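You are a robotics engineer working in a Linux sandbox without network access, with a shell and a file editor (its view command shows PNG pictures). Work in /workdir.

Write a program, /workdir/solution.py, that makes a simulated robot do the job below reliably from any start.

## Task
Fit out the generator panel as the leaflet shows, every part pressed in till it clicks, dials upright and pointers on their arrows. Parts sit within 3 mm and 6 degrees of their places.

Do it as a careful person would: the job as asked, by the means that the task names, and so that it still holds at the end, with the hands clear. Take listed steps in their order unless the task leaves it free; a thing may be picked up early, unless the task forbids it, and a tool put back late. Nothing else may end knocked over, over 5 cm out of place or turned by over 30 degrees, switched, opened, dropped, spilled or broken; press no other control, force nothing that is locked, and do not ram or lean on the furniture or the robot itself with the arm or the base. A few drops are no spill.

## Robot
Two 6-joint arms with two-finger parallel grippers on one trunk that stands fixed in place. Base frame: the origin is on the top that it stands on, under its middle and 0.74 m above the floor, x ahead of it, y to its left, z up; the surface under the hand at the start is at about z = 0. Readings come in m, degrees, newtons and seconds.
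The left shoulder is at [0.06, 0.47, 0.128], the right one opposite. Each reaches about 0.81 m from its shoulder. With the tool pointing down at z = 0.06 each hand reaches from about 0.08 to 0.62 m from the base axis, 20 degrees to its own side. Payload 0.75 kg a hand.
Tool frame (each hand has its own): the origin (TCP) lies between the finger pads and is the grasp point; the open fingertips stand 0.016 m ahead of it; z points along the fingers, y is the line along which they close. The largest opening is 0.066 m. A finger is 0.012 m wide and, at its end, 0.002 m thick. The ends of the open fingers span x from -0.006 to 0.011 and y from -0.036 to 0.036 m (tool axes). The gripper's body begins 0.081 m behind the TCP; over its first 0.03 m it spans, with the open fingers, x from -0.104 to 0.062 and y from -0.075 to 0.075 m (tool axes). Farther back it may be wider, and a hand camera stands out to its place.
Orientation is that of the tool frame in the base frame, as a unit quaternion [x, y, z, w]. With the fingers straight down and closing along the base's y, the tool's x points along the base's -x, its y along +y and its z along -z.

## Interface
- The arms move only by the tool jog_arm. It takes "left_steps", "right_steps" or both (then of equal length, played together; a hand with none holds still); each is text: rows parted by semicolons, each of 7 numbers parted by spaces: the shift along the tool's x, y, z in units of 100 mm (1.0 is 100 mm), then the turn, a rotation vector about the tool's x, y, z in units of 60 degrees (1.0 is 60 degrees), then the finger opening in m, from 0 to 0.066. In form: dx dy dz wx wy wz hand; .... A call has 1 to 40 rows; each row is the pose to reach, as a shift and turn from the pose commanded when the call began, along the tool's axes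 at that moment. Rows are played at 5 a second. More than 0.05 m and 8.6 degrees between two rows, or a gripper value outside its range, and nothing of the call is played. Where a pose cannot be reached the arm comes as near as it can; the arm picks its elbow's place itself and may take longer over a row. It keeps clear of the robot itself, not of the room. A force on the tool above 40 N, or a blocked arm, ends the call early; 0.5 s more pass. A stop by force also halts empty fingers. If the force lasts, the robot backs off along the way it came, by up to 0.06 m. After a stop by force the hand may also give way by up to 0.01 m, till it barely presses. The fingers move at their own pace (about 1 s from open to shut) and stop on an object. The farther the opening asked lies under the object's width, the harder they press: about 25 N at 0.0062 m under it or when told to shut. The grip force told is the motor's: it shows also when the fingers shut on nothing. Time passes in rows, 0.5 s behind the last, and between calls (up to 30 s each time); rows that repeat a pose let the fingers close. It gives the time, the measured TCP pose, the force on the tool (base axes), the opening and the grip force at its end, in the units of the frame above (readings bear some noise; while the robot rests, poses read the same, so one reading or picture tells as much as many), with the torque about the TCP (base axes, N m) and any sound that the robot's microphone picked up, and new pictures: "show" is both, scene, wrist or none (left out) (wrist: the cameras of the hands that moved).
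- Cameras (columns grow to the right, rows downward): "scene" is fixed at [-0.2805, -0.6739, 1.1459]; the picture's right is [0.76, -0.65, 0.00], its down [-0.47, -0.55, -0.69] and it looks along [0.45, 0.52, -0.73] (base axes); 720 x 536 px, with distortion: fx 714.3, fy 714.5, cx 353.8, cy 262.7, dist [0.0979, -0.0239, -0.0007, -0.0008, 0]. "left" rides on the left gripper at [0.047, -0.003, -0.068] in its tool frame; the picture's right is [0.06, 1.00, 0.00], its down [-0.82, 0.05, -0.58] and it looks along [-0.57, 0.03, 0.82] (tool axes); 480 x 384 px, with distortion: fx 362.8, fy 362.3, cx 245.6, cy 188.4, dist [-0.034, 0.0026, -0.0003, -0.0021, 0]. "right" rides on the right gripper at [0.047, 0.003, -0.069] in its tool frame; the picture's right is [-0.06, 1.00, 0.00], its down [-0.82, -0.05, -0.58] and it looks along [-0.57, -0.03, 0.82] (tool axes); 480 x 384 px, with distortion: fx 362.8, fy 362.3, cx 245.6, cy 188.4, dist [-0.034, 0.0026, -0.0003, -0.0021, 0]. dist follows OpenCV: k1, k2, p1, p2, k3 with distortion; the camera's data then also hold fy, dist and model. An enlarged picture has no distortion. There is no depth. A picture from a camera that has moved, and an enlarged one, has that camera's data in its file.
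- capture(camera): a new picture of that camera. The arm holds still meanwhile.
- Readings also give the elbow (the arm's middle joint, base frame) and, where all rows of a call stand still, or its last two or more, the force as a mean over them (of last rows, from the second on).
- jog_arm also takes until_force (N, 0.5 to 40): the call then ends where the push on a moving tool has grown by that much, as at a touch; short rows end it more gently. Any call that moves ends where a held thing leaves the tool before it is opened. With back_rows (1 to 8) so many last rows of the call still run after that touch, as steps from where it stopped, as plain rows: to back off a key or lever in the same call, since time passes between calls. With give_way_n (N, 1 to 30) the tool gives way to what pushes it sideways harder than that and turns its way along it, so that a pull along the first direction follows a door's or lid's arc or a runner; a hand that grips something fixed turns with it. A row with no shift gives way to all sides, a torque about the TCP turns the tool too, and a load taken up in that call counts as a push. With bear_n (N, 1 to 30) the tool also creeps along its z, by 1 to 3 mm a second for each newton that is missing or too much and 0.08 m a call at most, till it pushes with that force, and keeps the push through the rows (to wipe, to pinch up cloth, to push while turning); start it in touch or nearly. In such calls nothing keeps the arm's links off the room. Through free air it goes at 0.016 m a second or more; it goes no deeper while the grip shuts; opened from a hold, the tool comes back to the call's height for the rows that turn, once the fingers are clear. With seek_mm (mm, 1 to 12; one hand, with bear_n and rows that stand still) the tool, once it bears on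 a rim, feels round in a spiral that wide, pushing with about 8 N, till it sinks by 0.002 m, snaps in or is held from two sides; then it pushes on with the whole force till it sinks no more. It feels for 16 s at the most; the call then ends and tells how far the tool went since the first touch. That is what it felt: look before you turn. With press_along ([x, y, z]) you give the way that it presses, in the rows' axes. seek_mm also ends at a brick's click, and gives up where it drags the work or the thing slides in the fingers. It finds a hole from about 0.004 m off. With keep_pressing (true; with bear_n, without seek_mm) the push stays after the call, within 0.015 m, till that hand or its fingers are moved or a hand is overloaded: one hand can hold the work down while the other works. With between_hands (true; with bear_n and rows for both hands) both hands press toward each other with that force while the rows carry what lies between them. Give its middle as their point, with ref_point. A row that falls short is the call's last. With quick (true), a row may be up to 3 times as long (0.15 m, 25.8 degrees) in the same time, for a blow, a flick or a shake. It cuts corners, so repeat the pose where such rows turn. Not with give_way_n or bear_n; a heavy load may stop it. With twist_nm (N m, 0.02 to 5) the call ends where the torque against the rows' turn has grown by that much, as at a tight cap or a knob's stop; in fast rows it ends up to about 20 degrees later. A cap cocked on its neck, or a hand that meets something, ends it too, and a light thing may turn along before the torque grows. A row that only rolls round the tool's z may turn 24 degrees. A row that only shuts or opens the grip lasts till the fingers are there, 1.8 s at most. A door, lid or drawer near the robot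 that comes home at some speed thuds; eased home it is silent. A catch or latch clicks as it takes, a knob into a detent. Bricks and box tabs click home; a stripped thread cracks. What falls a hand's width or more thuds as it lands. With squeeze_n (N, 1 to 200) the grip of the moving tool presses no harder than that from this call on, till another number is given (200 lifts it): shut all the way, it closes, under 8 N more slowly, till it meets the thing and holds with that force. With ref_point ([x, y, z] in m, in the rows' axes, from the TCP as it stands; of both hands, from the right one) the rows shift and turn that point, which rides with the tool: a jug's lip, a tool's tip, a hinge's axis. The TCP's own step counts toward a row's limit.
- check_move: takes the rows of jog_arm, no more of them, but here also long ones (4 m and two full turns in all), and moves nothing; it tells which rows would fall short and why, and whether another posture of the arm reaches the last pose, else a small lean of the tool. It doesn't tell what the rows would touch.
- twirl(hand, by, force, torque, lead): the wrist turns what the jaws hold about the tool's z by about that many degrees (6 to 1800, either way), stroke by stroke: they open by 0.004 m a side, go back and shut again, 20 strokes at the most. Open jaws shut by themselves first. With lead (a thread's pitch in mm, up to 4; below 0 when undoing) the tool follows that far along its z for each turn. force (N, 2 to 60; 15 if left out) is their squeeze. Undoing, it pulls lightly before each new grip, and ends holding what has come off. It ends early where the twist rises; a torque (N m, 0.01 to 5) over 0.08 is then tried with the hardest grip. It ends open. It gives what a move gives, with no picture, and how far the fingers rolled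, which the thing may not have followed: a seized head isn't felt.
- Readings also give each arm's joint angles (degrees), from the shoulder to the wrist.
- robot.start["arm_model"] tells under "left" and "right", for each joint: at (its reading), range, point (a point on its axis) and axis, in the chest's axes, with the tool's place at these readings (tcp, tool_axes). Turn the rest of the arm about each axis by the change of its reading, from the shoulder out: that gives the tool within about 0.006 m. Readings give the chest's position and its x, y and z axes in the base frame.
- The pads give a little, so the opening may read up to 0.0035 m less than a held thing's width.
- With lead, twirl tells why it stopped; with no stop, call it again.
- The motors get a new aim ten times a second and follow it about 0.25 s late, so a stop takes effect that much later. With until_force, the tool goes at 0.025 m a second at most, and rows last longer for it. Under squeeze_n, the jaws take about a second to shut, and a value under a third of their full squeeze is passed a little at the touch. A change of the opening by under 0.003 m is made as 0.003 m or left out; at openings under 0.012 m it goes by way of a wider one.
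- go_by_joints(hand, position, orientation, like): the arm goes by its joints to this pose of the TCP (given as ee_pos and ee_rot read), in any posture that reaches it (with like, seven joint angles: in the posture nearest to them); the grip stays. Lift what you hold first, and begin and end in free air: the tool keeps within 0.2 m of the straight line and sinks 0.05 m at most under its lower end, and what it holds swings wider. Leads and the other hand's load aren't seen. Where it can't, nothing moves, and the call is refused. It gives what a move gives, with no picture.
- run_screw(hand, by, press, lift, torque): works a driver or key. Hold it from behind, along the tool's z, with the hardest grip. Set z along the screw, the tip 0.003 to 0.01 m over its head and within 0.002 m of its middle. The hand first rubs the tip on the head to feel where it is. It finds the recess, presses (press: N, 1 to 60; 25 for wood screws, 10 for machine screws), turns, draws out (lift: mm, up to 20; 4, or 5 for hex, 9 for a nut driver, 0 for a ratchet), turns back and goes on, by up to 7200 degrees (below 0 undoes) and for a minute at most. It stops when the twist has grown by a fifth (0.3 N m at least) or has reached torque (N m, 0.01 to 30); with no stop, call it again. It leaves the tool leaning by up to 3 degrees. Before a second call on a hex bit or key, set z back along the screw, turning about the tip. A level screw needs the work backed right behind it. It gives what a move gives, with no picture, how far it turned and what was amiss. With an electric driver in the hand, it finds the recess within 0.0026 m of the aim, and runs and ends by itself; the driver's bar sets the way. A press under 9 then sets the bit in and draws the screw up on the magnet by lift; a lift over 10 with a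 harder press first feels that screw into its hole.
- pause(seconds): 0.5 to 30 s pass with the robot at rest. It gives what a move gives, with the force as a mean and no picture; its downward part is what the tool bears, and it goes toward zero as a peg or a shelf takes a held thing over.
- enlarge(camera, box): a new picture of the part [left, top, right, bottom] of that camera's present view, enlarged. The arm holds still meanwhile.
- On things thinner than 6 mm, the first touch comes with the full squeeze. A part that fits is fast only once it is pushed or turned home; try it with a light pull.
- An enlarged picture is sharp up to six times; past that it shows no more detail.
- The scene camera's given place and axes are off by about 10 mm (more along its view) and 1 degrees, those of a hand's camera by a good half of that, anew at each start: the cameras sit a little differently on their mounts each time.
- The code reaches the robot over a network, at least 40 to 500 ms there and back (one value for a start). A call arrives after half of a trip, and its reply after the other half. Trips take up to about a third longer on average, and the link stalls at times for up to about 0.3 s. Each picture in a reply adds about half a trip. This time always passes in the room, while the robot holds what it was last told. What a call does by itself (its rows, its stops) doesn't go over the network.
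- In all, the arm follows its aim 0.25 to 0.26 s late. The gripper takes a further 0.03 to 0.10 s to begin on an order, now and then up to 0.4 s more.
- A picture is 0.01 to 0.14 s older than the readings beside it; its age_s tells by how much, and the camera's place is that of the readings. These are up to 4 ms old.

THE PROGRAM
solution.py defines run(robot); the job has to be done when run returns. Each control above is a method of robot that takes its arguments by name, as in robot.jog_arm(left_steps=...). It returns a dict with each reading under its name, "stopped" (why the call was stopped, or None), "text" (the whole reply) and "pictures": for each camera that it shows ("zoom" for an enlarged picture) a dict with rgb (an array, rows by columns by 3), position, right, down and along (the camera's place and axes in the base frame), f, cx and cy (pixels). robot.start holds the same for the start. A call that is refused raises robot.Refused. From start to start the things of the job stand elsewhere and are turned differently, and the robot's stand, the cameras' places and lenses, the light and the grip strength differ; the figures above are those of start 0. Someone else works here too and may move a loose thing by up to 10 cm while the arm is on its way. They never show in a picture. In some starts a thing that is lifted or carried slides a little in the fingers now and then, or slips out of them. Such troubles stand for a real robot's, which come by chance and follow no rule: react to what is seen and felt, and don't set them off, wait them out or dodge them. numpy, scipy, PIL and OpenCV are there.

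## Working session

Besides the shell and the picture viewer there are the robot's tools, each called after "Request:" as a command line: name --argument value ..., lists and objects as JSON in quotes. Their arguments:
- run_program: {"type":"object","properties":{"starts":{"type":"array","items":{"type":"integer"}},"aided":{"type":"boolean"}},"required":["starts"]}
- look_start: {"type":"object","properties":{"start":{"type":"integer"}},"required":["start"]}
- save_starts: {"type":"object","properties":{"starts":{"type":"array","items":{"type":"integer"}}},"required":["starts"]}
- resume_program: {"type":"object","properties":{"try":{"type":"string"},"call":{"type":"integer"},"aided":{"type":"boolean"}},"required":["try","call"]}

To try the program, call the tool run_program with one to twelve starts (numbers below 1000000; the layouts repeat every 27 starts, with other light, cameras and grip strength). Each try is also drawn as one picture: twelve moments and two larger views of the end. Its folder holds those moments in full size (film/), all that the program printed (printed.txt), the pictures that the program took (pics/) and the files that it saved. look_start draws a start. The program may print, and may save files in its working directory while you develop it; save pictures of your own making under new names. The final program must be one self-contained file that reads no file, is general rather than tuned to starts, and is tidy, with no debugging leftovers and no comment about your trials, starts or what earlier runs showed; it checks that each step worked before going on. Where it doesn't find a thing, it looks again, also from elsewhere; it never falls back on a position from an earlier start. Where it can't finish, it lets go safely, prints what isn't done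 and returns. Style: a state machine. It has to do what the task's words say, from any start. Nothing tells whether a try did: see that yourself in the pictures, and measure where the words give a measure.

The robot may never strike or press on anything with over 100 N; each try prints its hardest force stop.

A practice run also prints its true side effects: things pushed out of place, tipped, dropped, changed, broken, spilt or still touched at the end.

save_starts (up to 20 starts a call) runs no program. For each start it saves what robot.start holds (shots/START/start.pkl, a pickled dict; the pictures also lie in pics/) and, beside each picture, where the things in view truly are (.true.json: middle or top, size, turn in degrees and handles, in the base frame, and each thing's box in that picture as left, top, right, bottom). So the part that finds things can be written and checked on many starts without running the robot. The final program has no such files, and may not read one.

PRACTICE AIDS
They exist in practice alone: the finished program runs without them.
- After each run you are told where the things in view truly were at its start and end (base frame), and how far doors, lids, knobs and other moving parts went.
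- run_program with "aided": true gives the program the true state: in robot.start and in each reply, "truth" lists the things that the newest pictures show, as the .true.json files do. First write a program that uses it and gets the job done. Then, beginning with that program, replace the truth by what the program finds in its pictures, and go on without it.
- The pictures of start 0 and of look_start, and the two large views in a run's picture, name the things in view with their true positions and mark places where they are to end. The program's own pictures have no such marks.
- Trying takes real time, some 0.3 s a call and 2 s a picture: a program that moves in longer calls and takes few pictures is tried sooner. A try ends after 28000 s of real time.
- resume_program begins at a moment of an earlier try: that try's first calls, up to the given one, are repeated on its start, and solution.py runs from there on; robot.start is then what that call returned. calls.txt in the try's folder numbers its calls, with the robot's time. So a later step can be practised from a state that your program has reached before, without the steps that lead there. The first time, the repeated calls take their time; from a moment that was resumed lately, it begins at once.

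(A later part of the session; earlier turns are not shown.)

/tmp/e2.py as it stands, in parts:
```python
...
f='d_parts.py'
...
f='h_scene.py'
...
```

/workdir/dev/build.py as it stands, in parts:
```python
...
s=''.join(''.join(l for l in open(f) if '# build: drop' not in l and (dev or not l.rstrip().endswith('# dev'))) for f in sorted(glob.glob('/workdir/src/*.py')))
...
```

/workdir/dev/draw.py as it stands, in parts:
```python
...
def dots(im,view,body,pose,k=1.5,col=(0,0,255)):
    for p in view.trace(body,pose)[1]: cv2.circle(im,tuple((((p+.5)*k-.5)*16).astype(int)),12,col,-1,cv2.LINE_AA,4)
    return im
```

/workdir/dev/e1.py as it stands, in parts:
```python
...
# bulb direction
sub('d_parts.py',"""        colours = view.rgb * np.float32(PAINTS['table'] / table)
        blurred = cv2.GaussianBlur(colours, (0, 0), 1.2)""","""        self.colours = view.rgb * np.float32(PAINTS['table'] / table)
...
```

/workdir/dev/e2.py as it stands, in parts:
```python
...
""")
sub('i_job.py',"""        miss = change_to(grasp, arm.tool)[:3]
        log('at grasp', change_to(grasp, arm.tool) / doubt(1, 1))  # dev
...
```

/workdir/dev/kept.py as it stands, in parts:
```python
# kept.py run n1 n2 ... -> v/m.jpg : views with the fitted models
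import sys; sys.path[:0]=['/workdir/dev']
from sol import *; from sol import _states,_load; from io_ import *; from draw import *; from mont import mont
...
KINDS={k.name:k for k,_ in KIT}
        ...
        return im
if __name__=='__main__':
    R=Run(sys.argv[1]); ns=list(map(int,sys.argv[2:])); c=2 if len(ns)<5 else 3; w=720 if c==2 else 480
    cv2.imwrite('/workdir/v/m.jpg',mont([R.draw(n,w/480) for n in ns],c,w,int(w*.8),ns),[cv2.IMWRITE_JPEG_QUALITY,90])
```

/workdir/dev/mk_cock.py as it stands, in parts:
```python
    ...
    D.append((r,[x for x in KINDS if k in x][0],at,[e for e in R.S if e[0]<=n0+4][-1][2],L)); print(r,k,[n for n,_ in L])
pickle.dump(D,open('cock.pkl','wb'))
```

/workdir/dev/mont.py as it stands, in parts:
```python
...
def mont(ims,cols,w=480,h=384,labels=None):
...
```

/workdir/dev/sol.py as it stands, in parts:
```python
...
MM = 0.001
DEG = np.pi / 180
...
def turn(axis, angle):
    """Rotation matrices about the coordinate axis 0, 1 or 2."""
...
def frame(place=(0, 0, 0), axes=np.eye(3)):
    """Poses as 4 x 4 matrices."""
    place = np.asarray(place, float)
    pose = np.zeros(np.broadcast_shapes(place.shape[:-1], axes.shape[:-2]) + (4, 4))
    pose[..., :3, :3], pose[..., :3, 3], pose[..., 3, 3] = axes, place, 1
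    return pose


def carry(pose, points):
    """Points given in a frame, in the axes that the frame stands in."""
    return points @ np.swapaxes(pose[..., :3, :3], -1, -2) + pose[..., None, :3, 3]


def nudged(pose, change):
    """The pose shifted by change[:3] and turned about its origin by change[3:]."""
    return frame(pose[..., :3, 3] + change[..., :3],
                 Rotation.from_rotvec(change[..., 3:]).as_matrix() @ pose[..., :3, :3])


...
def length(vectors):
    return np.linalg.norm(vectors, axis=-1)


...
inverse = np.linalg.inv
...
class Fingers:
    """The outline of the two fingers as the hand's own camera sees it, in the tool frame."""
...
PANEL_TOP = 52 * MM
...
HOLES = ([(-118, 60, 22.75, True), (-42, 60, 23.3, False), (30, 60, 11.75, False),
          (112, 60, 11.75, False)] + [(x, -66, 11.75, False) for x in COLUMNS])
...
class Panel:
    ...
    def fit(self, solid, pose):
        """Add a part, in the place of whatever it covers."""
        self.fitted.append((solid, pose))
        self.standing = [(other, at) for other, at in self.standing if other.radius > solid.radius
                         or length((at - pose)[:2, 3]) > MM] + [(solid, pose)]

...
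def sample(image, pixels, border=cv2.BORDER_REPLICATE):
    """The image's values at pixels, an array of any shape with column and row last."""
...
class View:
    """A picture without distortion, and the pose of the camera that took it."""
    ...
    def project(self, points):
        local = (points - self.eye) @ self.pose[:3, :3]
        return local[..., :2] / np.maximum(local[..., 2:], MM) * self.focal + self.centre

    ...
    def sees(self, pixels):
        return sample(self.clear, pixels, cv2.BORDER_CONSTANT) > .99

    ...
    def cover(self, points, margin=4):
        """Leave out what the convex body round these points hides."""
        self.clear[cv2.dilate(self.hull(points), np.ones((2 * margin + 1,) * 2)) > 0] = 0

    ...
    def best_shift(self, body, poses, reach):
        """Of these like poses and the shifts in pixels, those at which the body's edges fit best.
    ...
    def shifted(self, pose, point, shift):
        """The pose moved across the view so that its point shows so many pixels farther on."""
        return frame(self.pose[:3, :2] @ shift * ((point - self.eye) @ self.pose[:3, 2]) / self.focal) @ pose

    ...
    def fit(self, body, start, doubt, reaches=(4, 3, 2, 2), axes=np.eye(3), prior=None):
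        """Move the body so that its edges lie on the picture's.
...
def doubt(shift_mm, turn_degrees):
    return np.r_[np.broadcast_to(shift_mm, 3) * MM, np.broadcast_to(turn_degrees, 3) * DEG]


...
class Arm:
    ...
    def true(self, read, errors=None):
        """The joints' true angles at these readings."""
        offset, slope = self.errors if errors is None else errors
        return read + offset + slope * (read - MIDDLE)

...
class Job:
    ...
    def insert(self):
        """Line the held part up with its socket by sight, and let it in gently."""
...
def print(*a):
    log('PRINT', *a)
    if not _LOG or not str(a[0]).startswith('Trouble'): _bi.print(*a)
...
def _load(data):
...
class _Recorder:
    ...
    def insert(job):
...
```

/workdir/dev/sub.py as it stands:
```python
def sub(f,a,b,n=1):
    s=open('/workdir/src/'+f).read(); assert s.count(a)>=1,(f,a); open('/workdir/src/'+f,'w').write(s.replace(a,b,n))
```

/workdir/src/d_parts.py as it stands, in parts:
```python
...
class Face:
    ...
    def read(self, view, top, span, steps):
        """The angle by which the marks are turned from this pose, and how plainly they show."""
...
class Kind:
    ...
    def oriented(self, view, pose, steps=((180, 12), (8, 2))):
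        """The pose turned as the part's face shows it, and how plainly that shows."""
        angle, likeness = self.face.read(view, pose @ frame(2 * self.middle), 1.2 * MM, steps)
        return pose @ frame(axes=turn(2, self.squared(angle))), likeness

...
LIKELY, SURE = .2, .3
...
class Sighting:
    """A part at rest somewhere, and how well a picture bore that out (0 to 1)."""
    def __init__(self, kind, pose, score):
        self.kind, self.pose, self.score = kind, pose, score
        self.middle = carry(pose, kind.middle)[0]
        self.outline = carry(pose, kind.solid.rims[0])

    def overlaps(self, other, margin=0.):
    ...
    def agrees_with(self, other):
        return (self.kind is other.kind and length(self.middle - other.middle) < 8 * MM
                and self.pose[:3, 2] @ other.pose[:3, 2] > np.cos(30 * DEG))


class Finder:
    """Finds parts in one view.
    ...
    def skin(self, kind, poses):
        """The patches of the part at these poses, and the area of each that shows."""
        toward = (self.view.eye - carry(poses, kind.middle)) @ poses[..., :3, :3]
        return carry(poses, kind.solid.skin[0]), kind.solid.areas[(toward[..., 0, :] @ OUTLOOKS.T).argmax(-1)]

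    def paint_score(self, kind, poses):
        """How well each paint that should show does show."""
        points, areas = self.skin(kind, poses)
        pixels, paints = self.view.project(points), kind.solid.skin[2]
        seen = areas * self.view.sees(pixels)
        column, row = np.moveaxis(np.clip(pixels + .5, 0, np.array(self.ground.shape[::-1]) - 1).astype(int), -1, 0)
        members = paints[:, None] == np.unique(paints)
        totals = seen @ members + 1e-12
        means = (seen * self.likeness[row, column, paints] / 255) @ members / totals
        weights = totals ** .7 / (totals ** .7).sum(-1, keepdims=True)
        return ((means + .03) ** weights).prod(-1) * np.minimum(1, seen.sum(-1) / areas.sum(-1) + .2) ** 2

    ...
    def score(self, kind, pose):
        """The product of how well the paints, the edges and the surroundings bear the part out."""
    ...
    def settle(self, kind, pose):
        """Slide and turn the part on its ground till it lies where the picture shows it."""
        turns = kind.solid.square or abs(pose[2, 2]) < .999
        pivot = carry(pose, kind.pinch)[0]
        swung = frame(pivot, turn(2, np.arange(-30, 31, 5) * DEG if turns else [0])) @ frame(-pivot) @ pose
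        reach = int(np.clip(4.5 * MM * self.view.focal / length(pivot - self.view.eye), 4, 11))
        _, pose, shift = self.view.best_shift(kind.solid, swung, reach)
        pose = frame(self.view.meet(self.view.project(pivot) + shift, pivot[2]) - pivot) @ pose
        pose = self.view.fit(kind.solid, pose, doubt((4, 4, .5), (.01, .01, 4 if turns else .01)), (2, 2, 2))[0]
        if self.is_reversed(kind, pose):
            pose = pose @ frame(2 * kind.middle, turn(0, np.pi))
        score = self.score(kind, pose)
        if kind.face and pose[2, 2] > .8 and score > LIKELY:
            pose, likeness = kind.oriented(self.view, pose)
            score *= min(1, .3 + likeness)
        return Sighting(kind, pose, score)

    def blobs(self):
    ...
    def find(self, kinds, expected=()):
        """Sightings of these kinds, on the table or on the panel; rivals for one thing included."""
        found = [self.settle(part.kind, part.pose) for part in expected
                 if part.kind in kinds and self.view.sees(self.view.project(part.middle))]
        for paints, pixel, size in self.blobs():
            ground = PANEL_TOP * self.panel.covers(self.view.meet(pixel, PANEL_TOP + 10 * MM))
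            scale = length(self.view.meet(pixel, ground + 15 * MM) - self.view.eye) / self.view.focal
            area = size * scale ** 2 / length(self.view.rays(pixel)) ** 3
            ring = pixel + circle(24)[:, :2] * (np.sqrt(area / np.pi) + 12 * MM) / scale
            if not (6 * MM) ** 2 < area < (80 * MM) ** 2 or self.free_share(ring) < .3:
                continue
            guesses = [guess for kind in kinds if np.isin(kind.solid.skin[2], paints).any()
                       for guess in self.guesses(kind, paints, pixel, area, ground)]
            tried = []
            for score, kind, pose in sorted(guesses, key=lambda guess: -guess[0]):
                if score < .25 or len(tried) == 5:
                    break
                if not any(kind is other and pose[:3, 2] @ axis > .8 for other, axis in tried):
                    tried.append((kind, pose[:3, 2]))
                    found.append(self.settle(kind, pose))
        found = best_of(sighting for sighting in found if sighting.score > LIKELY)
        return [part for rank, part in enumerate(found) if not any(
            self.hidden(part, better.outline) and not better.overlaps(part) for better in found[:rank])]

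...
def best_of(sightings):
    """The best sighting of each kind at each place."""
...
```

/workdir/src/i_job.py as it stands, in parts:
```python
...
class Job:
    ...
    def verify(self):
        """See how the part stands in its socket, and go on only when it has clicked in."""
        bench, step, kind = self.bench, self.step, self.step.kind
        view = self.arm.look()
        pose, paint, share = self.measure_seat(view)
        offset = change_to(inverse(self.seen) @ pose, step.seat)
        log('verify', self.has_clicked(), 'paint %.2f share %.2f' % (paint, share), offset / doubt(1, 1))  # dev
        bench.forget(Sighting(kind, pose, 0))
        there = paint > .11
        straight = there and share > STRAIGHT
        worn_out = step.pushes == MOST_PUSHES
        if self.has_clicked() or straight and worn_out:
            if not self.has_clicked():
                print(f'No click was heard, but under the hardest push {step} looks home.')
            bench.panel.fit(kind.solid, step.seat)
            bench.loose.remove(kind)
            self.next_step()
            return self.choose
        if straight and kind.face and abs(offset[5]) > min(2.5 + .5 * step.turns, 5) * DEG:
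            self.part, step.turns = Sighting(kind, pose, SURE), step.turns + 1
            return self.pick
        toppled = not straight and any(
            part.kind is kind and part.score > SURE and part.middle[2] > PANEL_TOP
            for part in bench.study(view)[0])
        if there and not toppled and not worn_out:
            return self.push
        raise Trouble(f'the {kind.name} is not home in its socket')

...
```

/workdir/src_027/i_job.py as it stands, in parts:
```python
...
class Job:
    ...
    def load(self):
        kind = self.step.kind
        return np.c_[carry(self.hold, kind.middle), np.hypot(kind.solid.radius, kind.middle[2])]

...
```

```bash
cd /workdir; cat > /tmp/e.py <<'E'
import sys; sys.path.insert(0,'/workdir/dev')
from sub import sub
sub('d_parts.py','''    def paint_score(self, kind, poses):
        """How well each paint that should show does show."""
        points, areas = self.skin(kind, poses)
        pixels, paints = self.view.project(points), kind.solid.skin[2]
        seen = areas * self.view.sees(pixels)
        column, row = np.moveaxis(np.clip(pixels + .5, 0, np.array(self.ground.shape[::-1]) - 1).astype(int), -1, 0)
        members = paints[:, None] == np.unique(paints)
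        totals = seen @ members + 1e-12
        means = (seen * self.likeness[row, column, paints] / 255) @ members / totals
''','''    def likeness_at(self, kind, points):
        """How much each patch looks like its paint, and whether it is in view."""
        pixels = self.view.project(points)
        column, row = np.moveaxis(
            np.clip(pixels + .5, 0, np.array(self.ground.shape[::-1]) - 1).astype(int), -1, 0)
        return self.likeness[row, column, kind.solid.skin[2]] / 255, self.view.sees(pixels)

    def paint_score(self, kind, poses):
        """How well each paint that should show does show."""
        points, areas = self.skin(kind, poses)
        (likeness, in_view), paints = self.likeness_at(kind, points), kind.solid.skin[2]
        seen, members = areas * in_view, paints[:, None] == np.unique(paints)
        totals = seen @ members + 1e-12
        means = (seen * likeness) @ members / totals
''')
E
python3 /tmp/e.py; python3 dev/build.py "dict(until=2600)"; cd dev; cat > t_cock.py <<'E'
from kept import *; from kept import _load; import time
D=pickle.load(open('cock.pkl','rb'))
def view(e):
    p,side,pose,tool,opening,table=e; v=View(pic(p),pose)
    for h in Fingers(opening).hulls: v.cover(carry(tool,h),3)
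    v.table=table; return v
def cocked(self,kind,mouth):
    dice=np.random.default_rng(0)
    axes=Rotation.random(1500,random_state=0).as_matrix(); axes=axes[axes[:,2,2]>-.3]
    centre=frame(kind.middle); back=inverse(centre)
    low=(kind.solid.rims[0]-kind.middle)
    poses=frame(mouth+.7*kind.middle+dice.normal(size=(len(axes),3))*(4*MM,4*MM,0),axes)
    for spread,keep_ in zip(np.geomspace(1,.2,6),(60,50,40,30,20,12)):
        points,areas=self.skin(kind,poses@back)
        like,seen=self.likeness_at(kind,points)
        px=self.view.project(points)
        gain=like-sample(self.ground,px)*GW-BIAS
        sc=(areas*seen*(points[...,2]>PANEL_TOP)*gain).sum(1)/1e-6
        sc-=ZW*((poses[:,2,3]-mouth[2]-.7*kind.middle[2])/(8*MM))**2
        best=poses[np.argsort(-sc)[:keep_]]
        poses=np.vstack([best,nudged(np.repeat(best,400//keep_,0),dice.normal(size=(400//keep_*keep_,6))*spread*doubt(3,10))])
    fits=[]
    for p in best@back:
        _,q,sh=self.view.best_shift(kind.solid,p[None],4)
        q=self.view.fit(kind.solid,self.view.shifted(p,p[:3,3],sh),doubt(5,8),(6,4,3,2,2))[0]
        fits.append(Sighting(kind,q,self.score(kind,q)))
    return max(fits,key=lambda s:s.score)
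GW,BIAS,ZW=.5,.1,50
if len(sys.argv)>1: exec(sys.argv[1])
if __name__=='__main__':
  ims=[];lab=[];tot=[]
  for r,k,at,st,L in D[:16]:
    b=_load(st).bench; kind=KINDS[k]; out=[]
    mouths=carry(b.panel.pose,np.array([(h[0]*MM,h[1]*MM,0) for h in HOLES])); mouth=mouths[length(mouths-at).argmin()]
    for n,e in L:
        v=view(e); F=Finder(v,v.table,b.panel,kind); t0=time.time(); s=cocked(F,kind,mouth); dt=time.time()-t0
        out.append('%.2f(%d,%d,%d|%.1f,%.1f)'%(s.score,*((s.middle-mouth)/MM).round(),*s.pose[:2,2])); tot.append(s.score)
        im=img(v,2); dots(im,v,kind.solid,s.pose,2,(0,0,255)); c=(v.project(at)*2).astype(int); w=int(2*v.focal*.045/length(v.eye-at)); im=cv2.copyMakeBorder(im,w,w,w,w,0)[c[1]:c[1]+2*w,c[0]:c[0]+2*w]; ims.append(im); lab.append('%s:%d'%(r[2:],n))
    print(r,k[-5:],*out)
  print('mean %.3f, >.3: %d of %d, %.1fs'%(np.mean(tot),(np.array(tot)>.3).sum(),len(tot),dt))
  cv2.imwrite('/workdir/v/m.jpg',mont(ims,10,170,170,lab),[cv2.IMWRITE_JPEG_QUALITY,88])
E
python3 t_cock.py
```

```text
2373 lines
034_11 meter 0.38(-2,1,13|0.2,-0.2) 0.44(-3,3,18|0.2,-0.2) 0.45(-2,3,19|0.1,-0.2) 0.58(-3,3,18|0.2,-0.2) 0.40(-3,4,20|0.1,-0.3)
035_12 meter 0.33(-1,-5,14|0.1,0.2) 0.46(-4,-3,18|0.2,0.1) 0.46(-4,-4,19|0.2,0.2)
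035_12 gauge 0.34(-2,4,6|-0.2,0.7) 0.30(1,3,9|-0.4,0.7) 0.41(1,9,9|-0.4,0.4) 0.15(-3,16,9|0.7,0.5) 0.37(-2,5,8|-0.2,0.6)
035_12 uzzer 0.10(-16,21,7|-0.6,-0.3) 0.09(-17,17,22|-0.7,0.0)
035_14 meter 0.34(1,1,6|-0.1,0.6) 0.41(1,1,7|-0.0,0.6) 0.43(1,1,7|-0.0,0.6) 0.37(0,13,14|-0.2,0.4) 0.43(0,1,6|-0.0,0.6)
035_16 meter 0.30(1,-5,16|0.6,-0.4) 0.34(1,-5,15|0.6,-0.4) 0.36(1,-4,15|0.6,-0.4) 0.31(0,-4,16|0.6,-0.4) 0.39(1,-5,15|0.6,-0.4)
035_16 gauge 0.25(-2,-4,15|-0.3,-0.8) 0.29(-2,-4,4|-0.4,-0.6) 0.30(-2,-2,12|-0.3,-0.6) -0.00(17,0,22|1.0,-0.3)
035_2 gauge 0.31(1,-5,9|0.2,-0.7) 0.45(1,-4,9|0.2,-0.6) 0.47(1,-4,10|0.2,-0.6)
035_2 gauge 0.41(3,-6,11|0.3,-0.6) 0.30(4,-6,8|0.4,-0.7) 0.39(2,-5,12|0.3,-0.6) 0.34(2,-6,12|0.4,-0.7) 0.30(4,-3,6|0.5,-0.7)
035_2 uzzer 0.35(-8,0,9|-0.8,0.1) 0.38(-9,1,8|-0.8,0.1) 0.38(-9,0,8|-0.8,0.1) 0.26(-10,-1,16|-0.9,0.2) 0.39(-8,2,9|-0.8,0.1)
035_22 meter 0.41(0,-2,17|0.5,-0.5) 0.42(0,-1,16|0.5,-0.5) 0.25(2,4,23|0.6,-0.5) 0.34(1,-1,17|0.5,-0.5) 0.36(1,-1,17|0.5,-0.5)
035_23 gauge 0.26(13,2,6|0.2,-0.8) 0.33(5,-3,9|0.5,0.5) 0.21(9,12,4|-0.4,0.8) 0.21(15,13,3|0.2,0.8) 0.21(11,4,5|0.3,0.5)
035_23 gauge 0.12(13,11,9|0.3,0.9) 0.22(16,4,12|0.1,-0.8) 0.19(5,3,12|0.8,0.1) 0.18(12,0,7|0.1,-1.0) 0.30(13,0,14|0.2,-0.7)
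035_7 meter 0.35(-5,-4,17|-0.3,-0.3) 0.29(-4,-8,16|-0.3,-0.1) 0.29(-12,-6,19|0.0,-0.3) 0.38(-4,-4,17|-0.3,-0.3) 0.27(-5,-3,17|-0.4,-0.3)
035_8 gauge 0.26(4,-5,15|0.6,-0.1) 0.22(8,-11,3|-0.8,-0.3) 0.42(4,-4,11|0.5,-0.5) 0.22(5,-3,17|0.5,-0.6) 0.20(5,-4,10|1.0,-0.1)
035_8 uzzer 0.26(-7,1,6|-0.8,-0.3) 0.39(-7,3,4|-0.8,0.2) 0.34(-8,2,7|-0.6,0.6)
mean 0.320, >.3: 43 of 70, 0.2s
```

View /workdir/v/m.jpg

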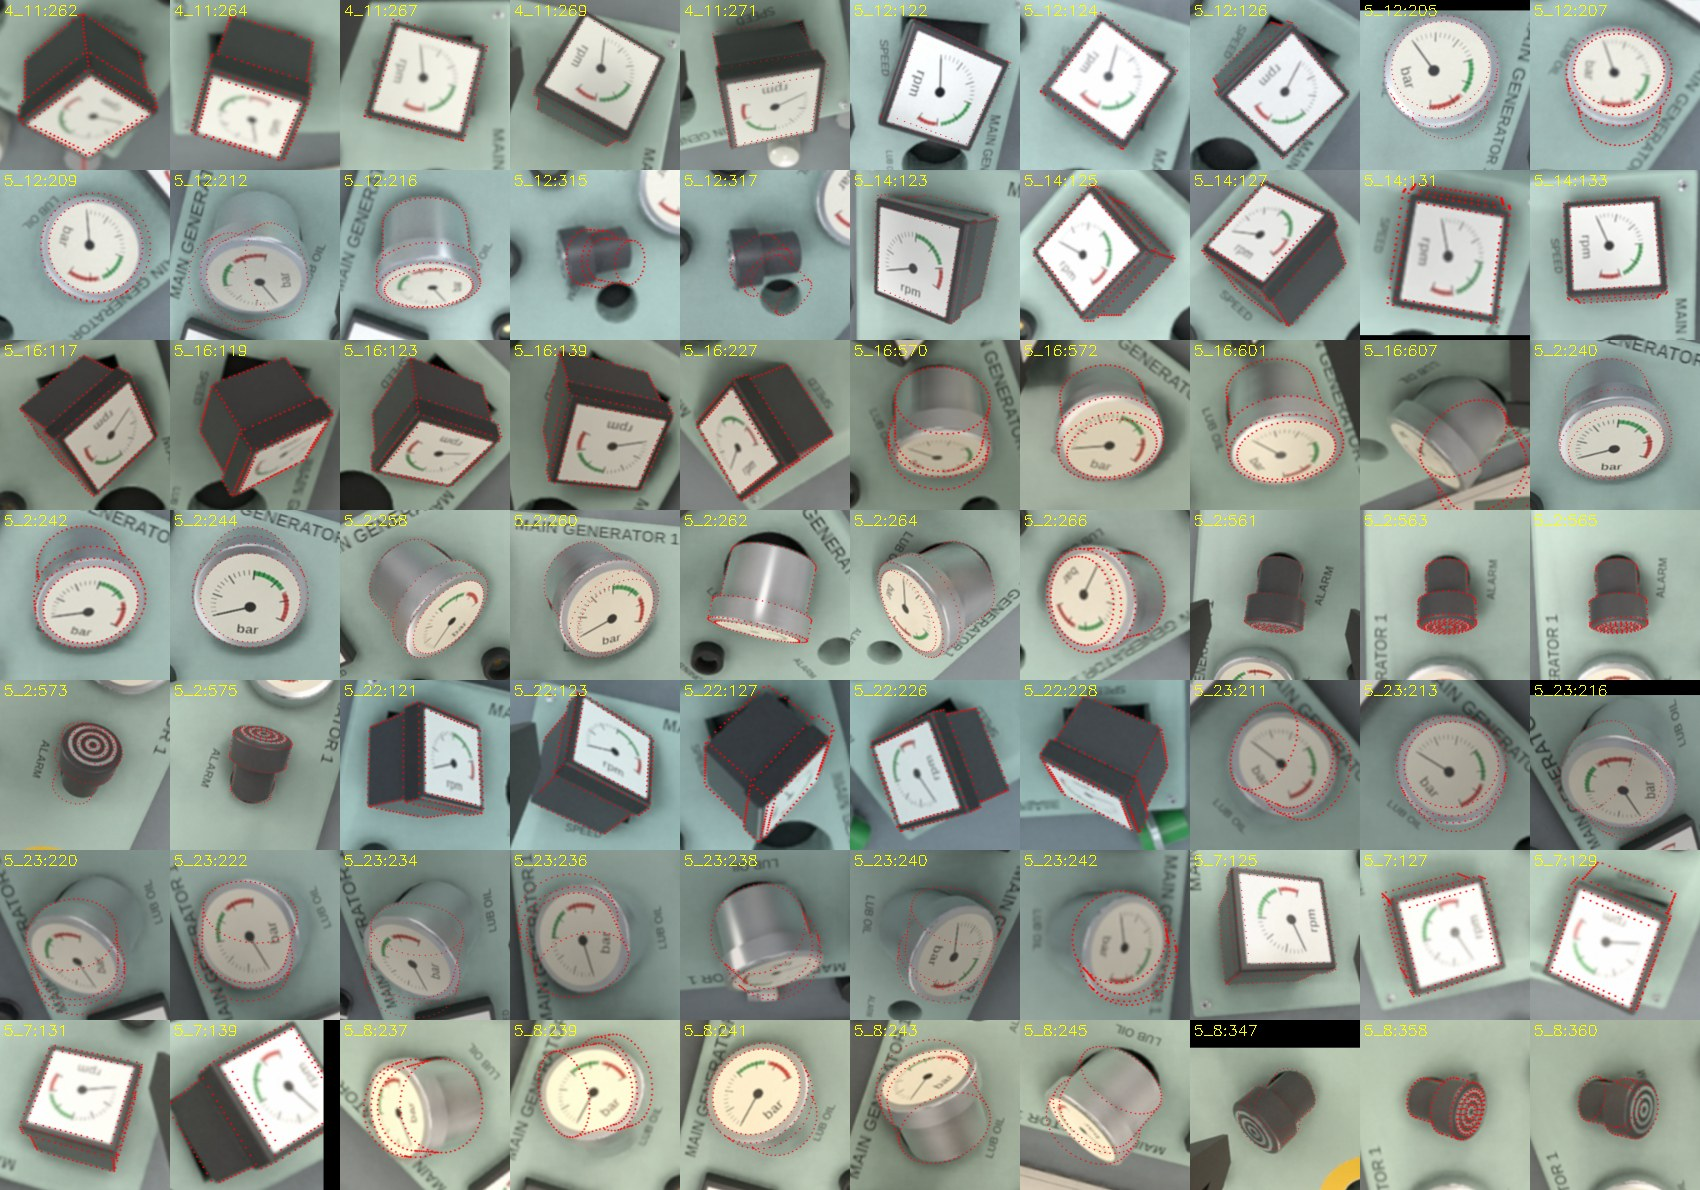

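```bash
cd /workdir/dev; python3 - <<'E'
s=open('t_cock.py').read()
a=s.index('def cocked'); b=s.index('if len(sys.argv)>1')
s=s[:a]+'''def cocked(self,kind,hole):
    x,y,half,square=hole; mouth=self.panel.pose@frame((x*MM,y*MM,0))
    dice=np.random.default_rng(0); centre=frame(-kind.middle)
    poses=frame(dice.normal(.7*kind.middle,(5*MM,5*MM,3*MM),(N0,3)),turn(2,dice.uniform(0,7,N0))@turn(1,dice.uniform(0,1.2,N0))@turn(2,dice.uniform(0,7,N0)))
    for spread,keep_ in zip(np.geomspace(1,S1,len(KEEP)),KEEP):
        points,areas=self.skin(kind,mouth@poses@centre)
        like,seen=self.likeness_at(kind,points)
        px=self.view.project(points)
        gain=like-sample(self.ground,px)*GW-BIAS
        sc=(areas*seen*(points[...,2]>PANEL_TOP)*gain).sum(1)/areas.sum(1).mean()
        loc=carry(poses@centre,kind.solid.rims[0]); out=(np.abs(loc[...,:2]).max(-1) if square else length(loc[...,:2]))-half*MM
        pen=np.minimum(out,-loc[...,2]).max(1)
        sc-=PW*(pen/MM)**2+ZW*poses[:,2,3]/MM
        best=poses[np.argsort(-sc)[:keep_]]
        poses=np.vstack([best,nudged(np.repeat(best,400//keep_,0),dice.normal(size=(400//keep_*keep_,6))*spread*doubt(3,10))])
    fits=[]; tries=[]
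    for p in mouth@best@centre:
        e,q,sh=self.view.best_shift(kind.solid,p[None],R0); tries.append((e,self.view.shifted(p,p[:3,3],sh)))
    for e,p in sorted(tries,key=lambda t:-t[0])[:NF]:
        q=self.view.fit(kind.solid,p,doubt(*DB),RS)[0]
        fits.append(Sighting(kind,q,self.score(kind,q)))
    return max(fits,key=lambda s:s.score)
GW,BIAS,ZW,PW,N0,S1,KEEP,NF,R0,DB,RS=.5,.1,.005,.01,1500,.4,(80,60,50,40),10,6,(4,8),(6,4,3,2,2)
'''+s[b:]
s=s.replace("mouth=mouths[length(mouths-at).argmin()]","mouth=mouths[length(mouths-at).argmin()]; hole=HOLES[length(mouths-at).argmin()]").replace("cocked(F,kind,mouth)","cocked(F,kind,hole)").replace("    print(r,k[-5:],*out)","    if len(sys.argv)<3: print(r,k[-5:],*out)")
open('t_cock.py','w').write(s)
E
python3 t_cock.py; for o in "PW=.003" "GW=0;BIAS=.3" "KEEP=(200,200,100);NF=16" "DB=(2,8)" "ZW=.015" "KEEP=(100,);N0=4000;NF=16"; do echo -n "$o "; python3 t_cock.py "$o" q; done
```

```text
034_11 meter 0.38(-3,1,13|0.2,-0.2) 0.47(-3,3,18|0.3,-0.2) 0.45(-2,3,19|0.1,-0.2) 0.58(-3,3,18|0.2,-0.2) 0.41(-3,4,18|0.2,-0.3)
035_12 meter 0.41(-3,-5,18|0.2,0.2) 0.47(-4,-4,19|0.2,0.2) 0.46(-4,-4,19|0.2,0.2)
035_12 gauge 0.38(-2,5,10|-0.2,0.6) 0.44(-2,9,7|-0.2,0.4) 0.41(0,9,9|-0.3,0.4) 0.31(-2,4,10|-0.2,0.6) 0.40(-2,4,9|-0.2,0.6)
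035_12 uzzer 0.12(-11,5,9|-0.8,0.3) 0.12(-14,11,11|0.5,-0.8)
035_14 meter 0.37(0,1,6|0.0,0.6) 0.40(1,1,6|0.0,0.6) 0.43(1,1,7|-0.0,0.6) 0.31(-3,10,10|0.1,0.4) 0.43(0,1,6|-0.0,0.6)
035_16 meter 0.30(1,-5,16|0.6,-0.4) 0.34(1,-5,15|0.6,-0.4) 0.36(1,-4,15|0.6,-0.4) 0.30(0,-4,16|0.6,-0.4) 0.39(1,-5,15|0.6,-0.4)
035_16 gauge 0.31(-1,-5,9|-0.2,-0.5) 0.31(-1,-4,9|-0.2,-0.5) 0.30(-2,-2,12|-0.3,-0.6) 0.05(6,-3,16|0.8,-0.6)
035_2 gauge 0.39(1,-4,10|0.2,-0.6) 0.45(1,-4,9|0.2,-0.6) 0.48(1,-4,10|0.2,-0.6)
035_2 gauge 0.41(3,-6,11|0.3,-0.6) 0.48(3,-6,11|0.3,-0.6) 0.39(2,-5,12|0.3,-0.6) 0.40(2,-5,12|0.3,-0.6) 0.40(2,-5,11|0.3,-0.6)
035_2 uzzer 0.36(-8,0,9|-0.8,0.1) 0.38(-9,1,8|-0.8,0.1) 0.38(-9,0,8|-0.8,0.1) 0.49(-9,2,8|-0.8,0.1) 0.44(-9,2,9|-0.8,0.1)
035_22 meter 0.41(0,-2,17|0.5,-0.5) 0.40(0,-1,16|0.5,-0.5) 0.30(0,-3,17|0.5,-0.5) 0.34(1,-1,17|0.5,-0.5) 0.36(1,-1,16|0.5,-0.5)
035_23 gauge 0.45(10,1,6|0.2,0.2) 0.48(4,1,4|0.4,0.2) 0.22(5,4,8|0.3,0.1) 0.34(4,3,9|0.5,0.2) 0.37(3,2,8|0.5,0.2)
035_23 gauge 0.32(4,3,9|0.6,0.2) 0.32(11,4,4|0.2,0.1) 0.37(6,2,9|0.5,0.2) 0.28(4,2,9|0.5,0.2) 0.35(3,3,11|0.6,0.2)
035_7 meter 0.36(-5,-4,18|-0.3,-0.3) 0.28(-5,-5,18|-0.3,-0.3) 0.32(-6,-5,17|-0.1,-0.3) 0.33(-5,-4,16|-0.3,-0.3) 0.29(-5,-3,17|-0.3,-0.3)
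035_8 gauge 0.39(4,-4,12|0.5,-0.5) 0.37(3,-5,11|0.5,-0.5) 0.43(4,-4,11|0.5,-0.5) 0.33(4,-4,12|0.5,-0.5) 0.47(4,-4,12|0.5,-0.5)
035_8 uzzer 0.44(-8,2,9|-0.8,0.1) 0.41(-8,2,7|-0.8,0.1) 0.39(-8,2,8|-0.8,0.1)
mean 0.371, >.3: 63 of 70, 0.2s
PW=.003 mean 0.371, >.3: 62 of 70, 0.2s
GW=0;BIAS=.3 mean 0.369, >.3: 60 of 70, 0.2s
KEEP=(200,200,100);NF=16 mean 0.372, >.3: 62 of 70, 0.4s
DB=(2,8) mean 0.372, >.3: 62 of 70, 0.3s
ZW=.015 mean 0.372, >.3: 60 of 70, 0.2s
KEEP=(100,);N0=4000;NF=16 mean 0.369, >.3: 60 of 70, 0.9s
```

```bash
cd /workdir; cat > /tmp/e.py <<'E'
import sys; sys.path.insert(0,'/workdir/dev')
from sub import sub
sub('d_parts.py','''        score = self.score(kind, pose)
        if kind.face and pose[2, 2] > .8 and score > LIKELY:
            pose, likeness = kind.oriented(self.view, pose)
            score *= min(1, .3 + likeness)
        return Sighting(kind, pose, score)
''','''        return self.sighting(kind, pose)

    def sighting(self, kind, pose):
        score = self.score(kind, pose)
        if kind.face and pose[2, 2] > .8 and score > LIKELY:
            pose, likeness = kind.oriented(self.view, pose)
            score *= min(1, .3 + likeness)
        return Sighting(kind, pose, score)

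    def cocked(self, kind, x, y, half, square):
        """The best sighting of a part that leans in any way in this hole of the panel.

        Of many random poses, those breed that match the paints, lie low and clear the hole's rim.
        """
        mouth, back = self.panel.pose @ frame((x * MM, y * MM, 0)), frame(-kind.middle)
        dice = np.random.default_rng(0)
        poses = frame(dice.normal(.7 * kind.middle, 4 * MM, (1500, 3)), Rotation.from_euler(
            'zyz', dice.uniform(0, (360, 70, 360), (1500, 3)), degrees=True).as_matrix())
        for spread, count in ((1, 80), (.75, 66), (.55, 50), (0, 40)):
            points, areas = self.skin(kind, mouth @ poses @ back)
            likeness, in_view = self.likeness_at(kind, points)
            match = (areas * in_view * (points[..., 2] > PANEL_TOP) * (likeness - .3)).sum(1)
            rims = carry(poses @ back, kind.solid.rims[0]) / MM
            outside = np.linalg.norm(rims[..., :2], np.inf if square else 2, -1) - half
            clash = np.minimum(outside, -rims[..., 2]).max(1)
            costs = clash ** 2 / 100 + 5 * poses[:, 2, 3] - match / areas.sum(1).mean()
            best = poses[costs.argsort()[:count]]
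            young = np.repeat(best, 400 // count, 0)
            poses = np.vstack([best, nudged(young, dice.normal(0, spread * doubt(3, 10), (len(young), 6)))])
        tries = [self.view.best_shift(kind.solid, pose[None], 6) for pose in mouth @ best @ back]
        fits = [self.view.fit(kind.solid, self.view.shifted(pose, pose[:3, 3], shift), doubt(4, 8),
                              (6, 4, 3, 2, 2))[0]
                for _, pose, shift in sorted(tries, key=lambda entry: -entry[0])[:10]]
        return self.sighting(kind, max(fits, key=lambda pose: self.score(kind, pose)))

    def snags(self, found):
        """The open holes in view that the upset part may be stuck in, and where else it half shows."""
        fitted = [pose[:2, 3] / MM for _, pose in self.panel.fitted]
        for x, y, half, square in HOLES:
            mouth = carry(self.panel.pose, np.array([x, y, 0]) * MM)[0]
            if (half * MM > self.upset.solid.r[1] and self.view.sees(self.view.project(mouth))
                    and all(length(place - (x, y)) > 1 for place in fitted)):
                yield x, y, half, square
        for part in best_of(found):
            if part.kind is self.upset and part.is_on_panel and LIKELY / 2 < part.score < SURE:
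                yield *carry(inverse(self.panel.pose), part.middle)[0, :2] / MM, 0, False
''')
sub('d_parts.py','''        found = best_of(sighting for sighting in found if sighting.score > LIKELY)
''','''        if self.upset:
            found += [self.cocked(self.upset, *snag) for snag in self.snags(found)]
        found = best_of(sighting for sighting in found if sighting.score > LIKELY)
''')
sub('d_parts.py','''        self.outline = carry(pose, kind.solid.rims[0])
''','''        self.outline, self.is_on_panel = carry(pose, kind.solid.rims[0]), self.middle[2] > PANEL_TOP
''')
sub('d_parts.py','''        return (self.kind is other.kind and length(self.middle - other.middle) < 8 * MM
                and self.pose[:3, 2] @ other.pose[:3, 2] > np.cos(30 * DEG))''','''        return (self.kind is other.kind and length(self.middle - other.middle) < 8 * MM
                and self.pose[:3, 2] @ other.pose[:3, 2] > np.cos((12 if self.is_on_panel else 30) * DEG))''')
sub('i_job.py',"part.score > SURE and part.middle[2] > PANEL_TOP","part.score > SURE and part.is_on_panel")
E
python3 /tmp/e.py; python3 dev/build.py "dict(until=2600)"; cd dev; python3 t_on.py 035_14 buzzer 456 78 14 274 560 | cut -c1-150 | head -10; cp ../v/m.jpg ../v/m1.jpg; python3 t_on.py 035_23 buzzer 491 200 14 386 600 | cut -c1-150 | head -10;  python3 -c "
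import cv2,numpy as np
cv2.imwrite('../v/m.jpg',np.vstack([cv2.imread('../v/%s.jpg'%n)[:600] for n in ('m1','m')]))"
```

```text
2416 lines
279 left found [] | best 0.15 rise 0.09 paint 0.86 edges 0.17 [458.  79.  15.] [0.56 0.83 0.09] 2.6s
281 left found [] | best 0.23 rise 0.09 paint 0.93 edges 0.34 [458.  79.  15.] [0.56 0.83 0.09] 1.8s
285 left found [] | best 0.05 rise 0.09 paint 0.55 edges 0.13 [447.  75.  15.] [ 0.84 -0.53  0.09] 0.5s
287 left found [] | best 0.13 rise 0.09 paint 0.68 edges 0.24 [455.  83.  15.] [0.48 0.87 0.09] 1.4s
289 left found [] | best 0.09 rise 0.09 paint 0.76 edges 0.20 [456.  78.  15.] [-0.79 -0.6   0.09] 1.2s
291 left found [] | best 0.17 rise 0.09 paint 0.66 edges 0.47 [456.  80.  15.] [0.56 0.83 0.09] 0.3s
293 left found [] | best 0.11 rise 0.09 paint 0.60 edges 0.51 [456.  80.  15.] [0.56 0.82 0.09] 0.4s
299 left found [] | best 0.13 rise 0.09 paint 0.84 edges 0.27 [466.  87.  15.] [ 0.06 -0.99  0.09] 0.6s
305 left found [] | best 0.08 rise 0.09 paint 0.48 edges 0.22 [456.  75.  15.] [-0.79  0.61  0.09] 1.4s
308 left found [] | best 0.15 rise 0.09 paint 0.87 edges 0.23 [462.  79.  15.] [-0.97  0.22  0.09] 0.1s
407 left found [] | best 0.09 rise 0.09 paint 0.76 edges 0.22 [492. 205.  15.] [-0.94  0.33  0.09] 0.2s
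411 left found [] | best 0.11 rise 0.09 paint 0.63 edges 0.24 [493. 198.  15.] [-0.93 -0.36  0.09] 0.6s
415 left found [] | best 0.19 rise 0.09 paint 0.82 edges 0.25 [490. 207.  15.] [-0.35 -0.93  0.09] 0.5s
427 left found [] | best 0.11 rise 0.09 paint 0.82 edges 0.19 [489. 201.  15.] [-0.26 -0.96  0.09] 2.2s
431 left found [] | best 0.05 rise 0.09 paint 0.56 edges 0.15 [494. 207.  15.] [-0.9   0.42  0.09] 0.2s
463 left found [] | best 0.13 rise 0.09 paint 0.88 edges 0.22 [491. 208.  15.] [-0.31 -0.95  0.09] 0.2s
484 left found [] | best 0.15 rise 0.09 paint 0.89 edges 0.26 [491. 208.  15.] [-0.47 -0.88  0.09] 0.2s
497 right found [] | best 0.14 rise 0.09 paint 0.76 edges 0.30 [491. 206.  15.] [-0.42 -0.91  0.09] 2.6s
502 left found [] | best 0.11 rise 0.09 paint 0.73 edges 0.26 [491. 205.  15.] [-0.36 -0.93  0.09] 2.1s
504 left found [] | best 0.08 rise 0.09 paint 0.75 edges 0.14 [490. 201.  15.] [-0.37 -0.93  0.09] 0.3s
```

View /workdir/v/m.jpg

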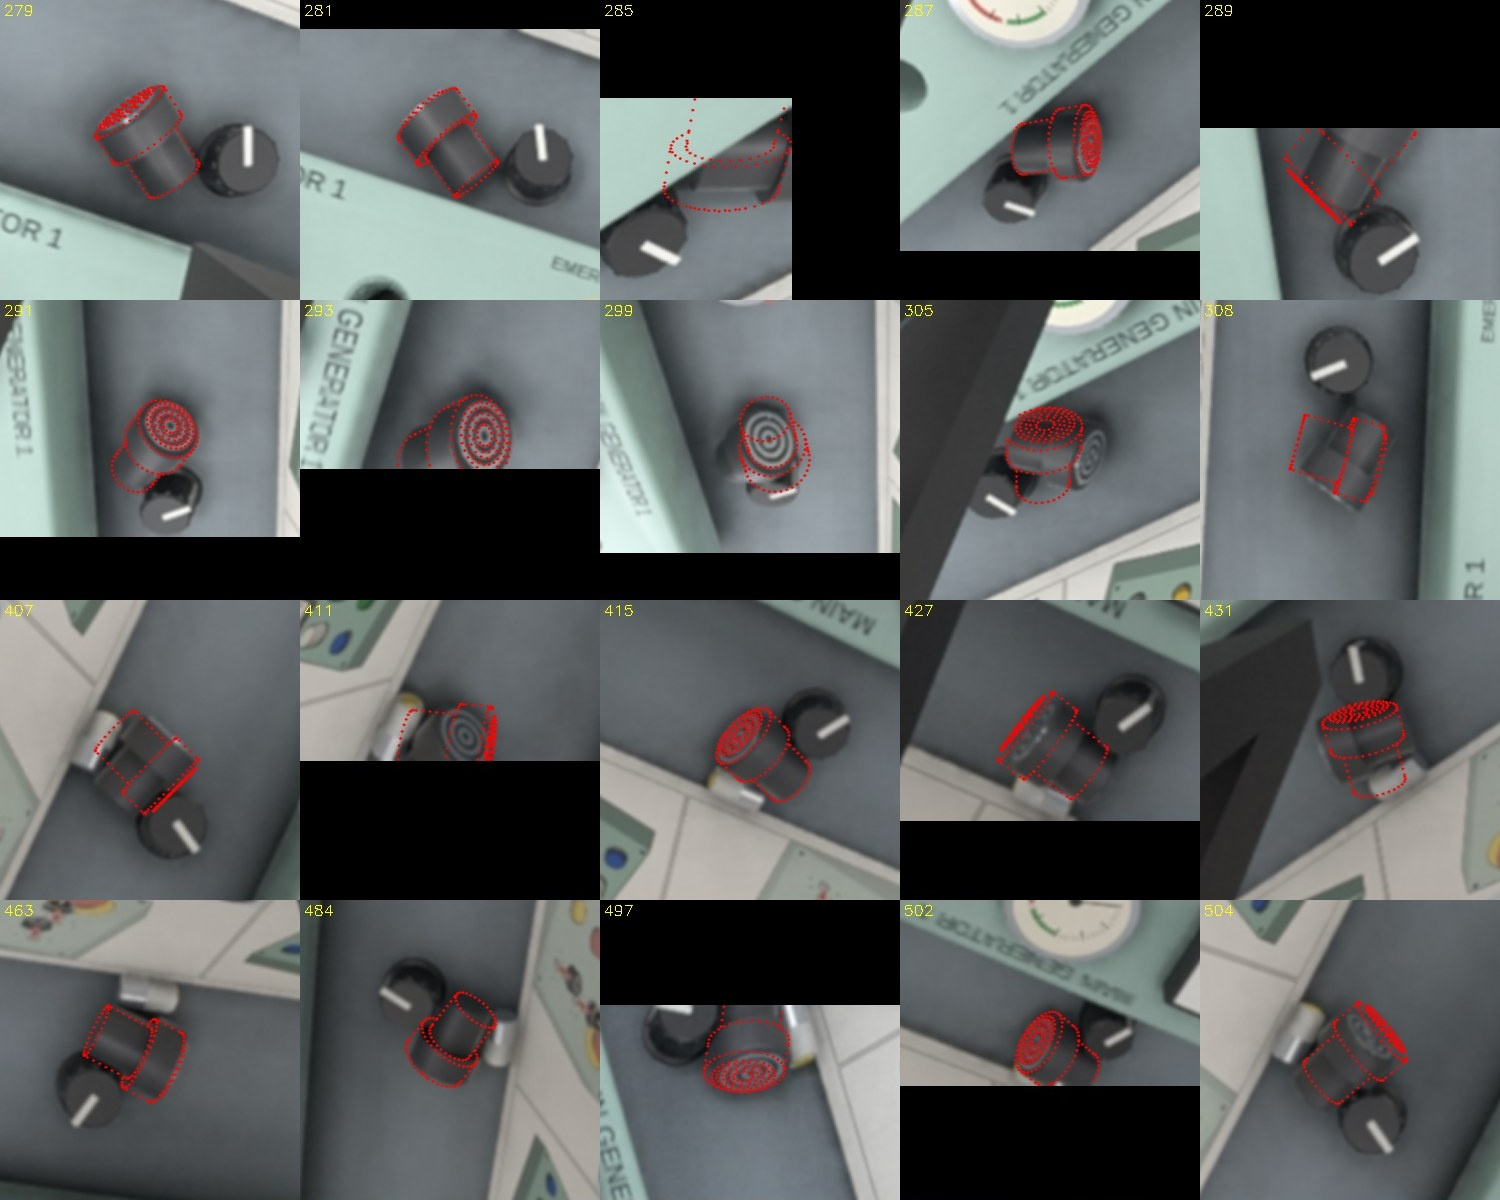

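```bash
cd /workdir; ls dev | tr '\n' ' '; echo; ls shots | tr '\n' ' '; ls shots/13 shots/13/pics; python3 -c "
import json,glob
d=json.load(open(glob.glob('/workdir/shots/13/pics/*scene*.true.json')[0])); print(type(d), len(d)); print(json.dumps(d)[:700])"
```

```text
ba.py ba2.pkl ba2.py bound.pkl build.py bulbs.pkl calls.py cock.pkl crop.py draw.py e1.py e2.py e3.py e4.py fing.pkl fing0.py fing1.py fingfit.pkl fr.py harness.py holds.pkl ins.py io_.py kept.py kfit.py kfit2.py kfit3.py kin.py kk.py leaf.pkl leaf0.py leaf1.py lib0.py mk_cock.py mont.py ortho.py pnp.pkl probe.py probe2.py ptrack.py rect.npy rect.py sfit.py sfit2.py sheet.py show.py slips.py sol.py stat.py sub.py sur.py t1.py t_a.py t_b.py t_cal.py t_cock.py t_crop.py t_det.py t_dip.py t_edge.py t_f.py t_flip.py t_flip2.py t_flip3.py t_flip4.py t_flip5.py t_fp.py t_get.py t_get2.py t_hand.py t_hold.py t_hold2.py t_jit.py t_jit2.py t_k.py t_kin.py t_map.py t_on.py t_onp.py t_plan.py t_rand.py t_rect.py t_room.py t_seat.py t_self.py t_stiff.py t_stop.py t_stop2.py t_sur.py t_view.py tr.py x_collect.py x_fr.py x_ins.py x_lib.py x_probe.py x_push.py x_side.py x_stiff.py x_sur.py 
0 1 10 11 12 13 14 15 16 17 18 19 2 20 21 22 23 24 25 26 3 4 5 6 7 8 9 shots/13:
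pics
start.pkl

shots/13/pics:
000_left.json
000_left.png
000_left.true.json
000_right.json
000_right.png
000_right.true.json
000_scene.json
000_scene.png
000_scene.true.json
<class 'dict'> 2
{"time_s": 0.0, "things": [{"name": "generator panel", "centre": [0.32, 0.21, 0.033], "size": [0.32, 0.21, 0.066], "yaw": -90.0, "tilt": 0, "foot_top_z": [0.0, 0.066], "box": [172, 208, 352, 339]}, {"name": "square speed meter", "centre": [0.631, 0.57, 0.02], "size": [0.048, 0.048, 0.039], "yaw": 67.0, "tilt": 0, "foot_top_z": [0.0, 0.039], "box": [127, 99, 153, 129]}, {"name": "round oil gauge", "centre": [0.221, -0.11, 0.02], "size": [0.052, 0.052, 0.039], "yaw": -156.0, "tilt": 0, "foot_top_z": [0.0, 0.039], "box": [398, 335, 425, 364]}, {"name": "alarm buzzer", "centre": [0.35, 0.436, 0.017], "size": [0.03, 0.03, 0.033], "yaw": 124.0, "tilt": 0, "foot_top_z": [0.0, 0.033], "box": [155, 2
```

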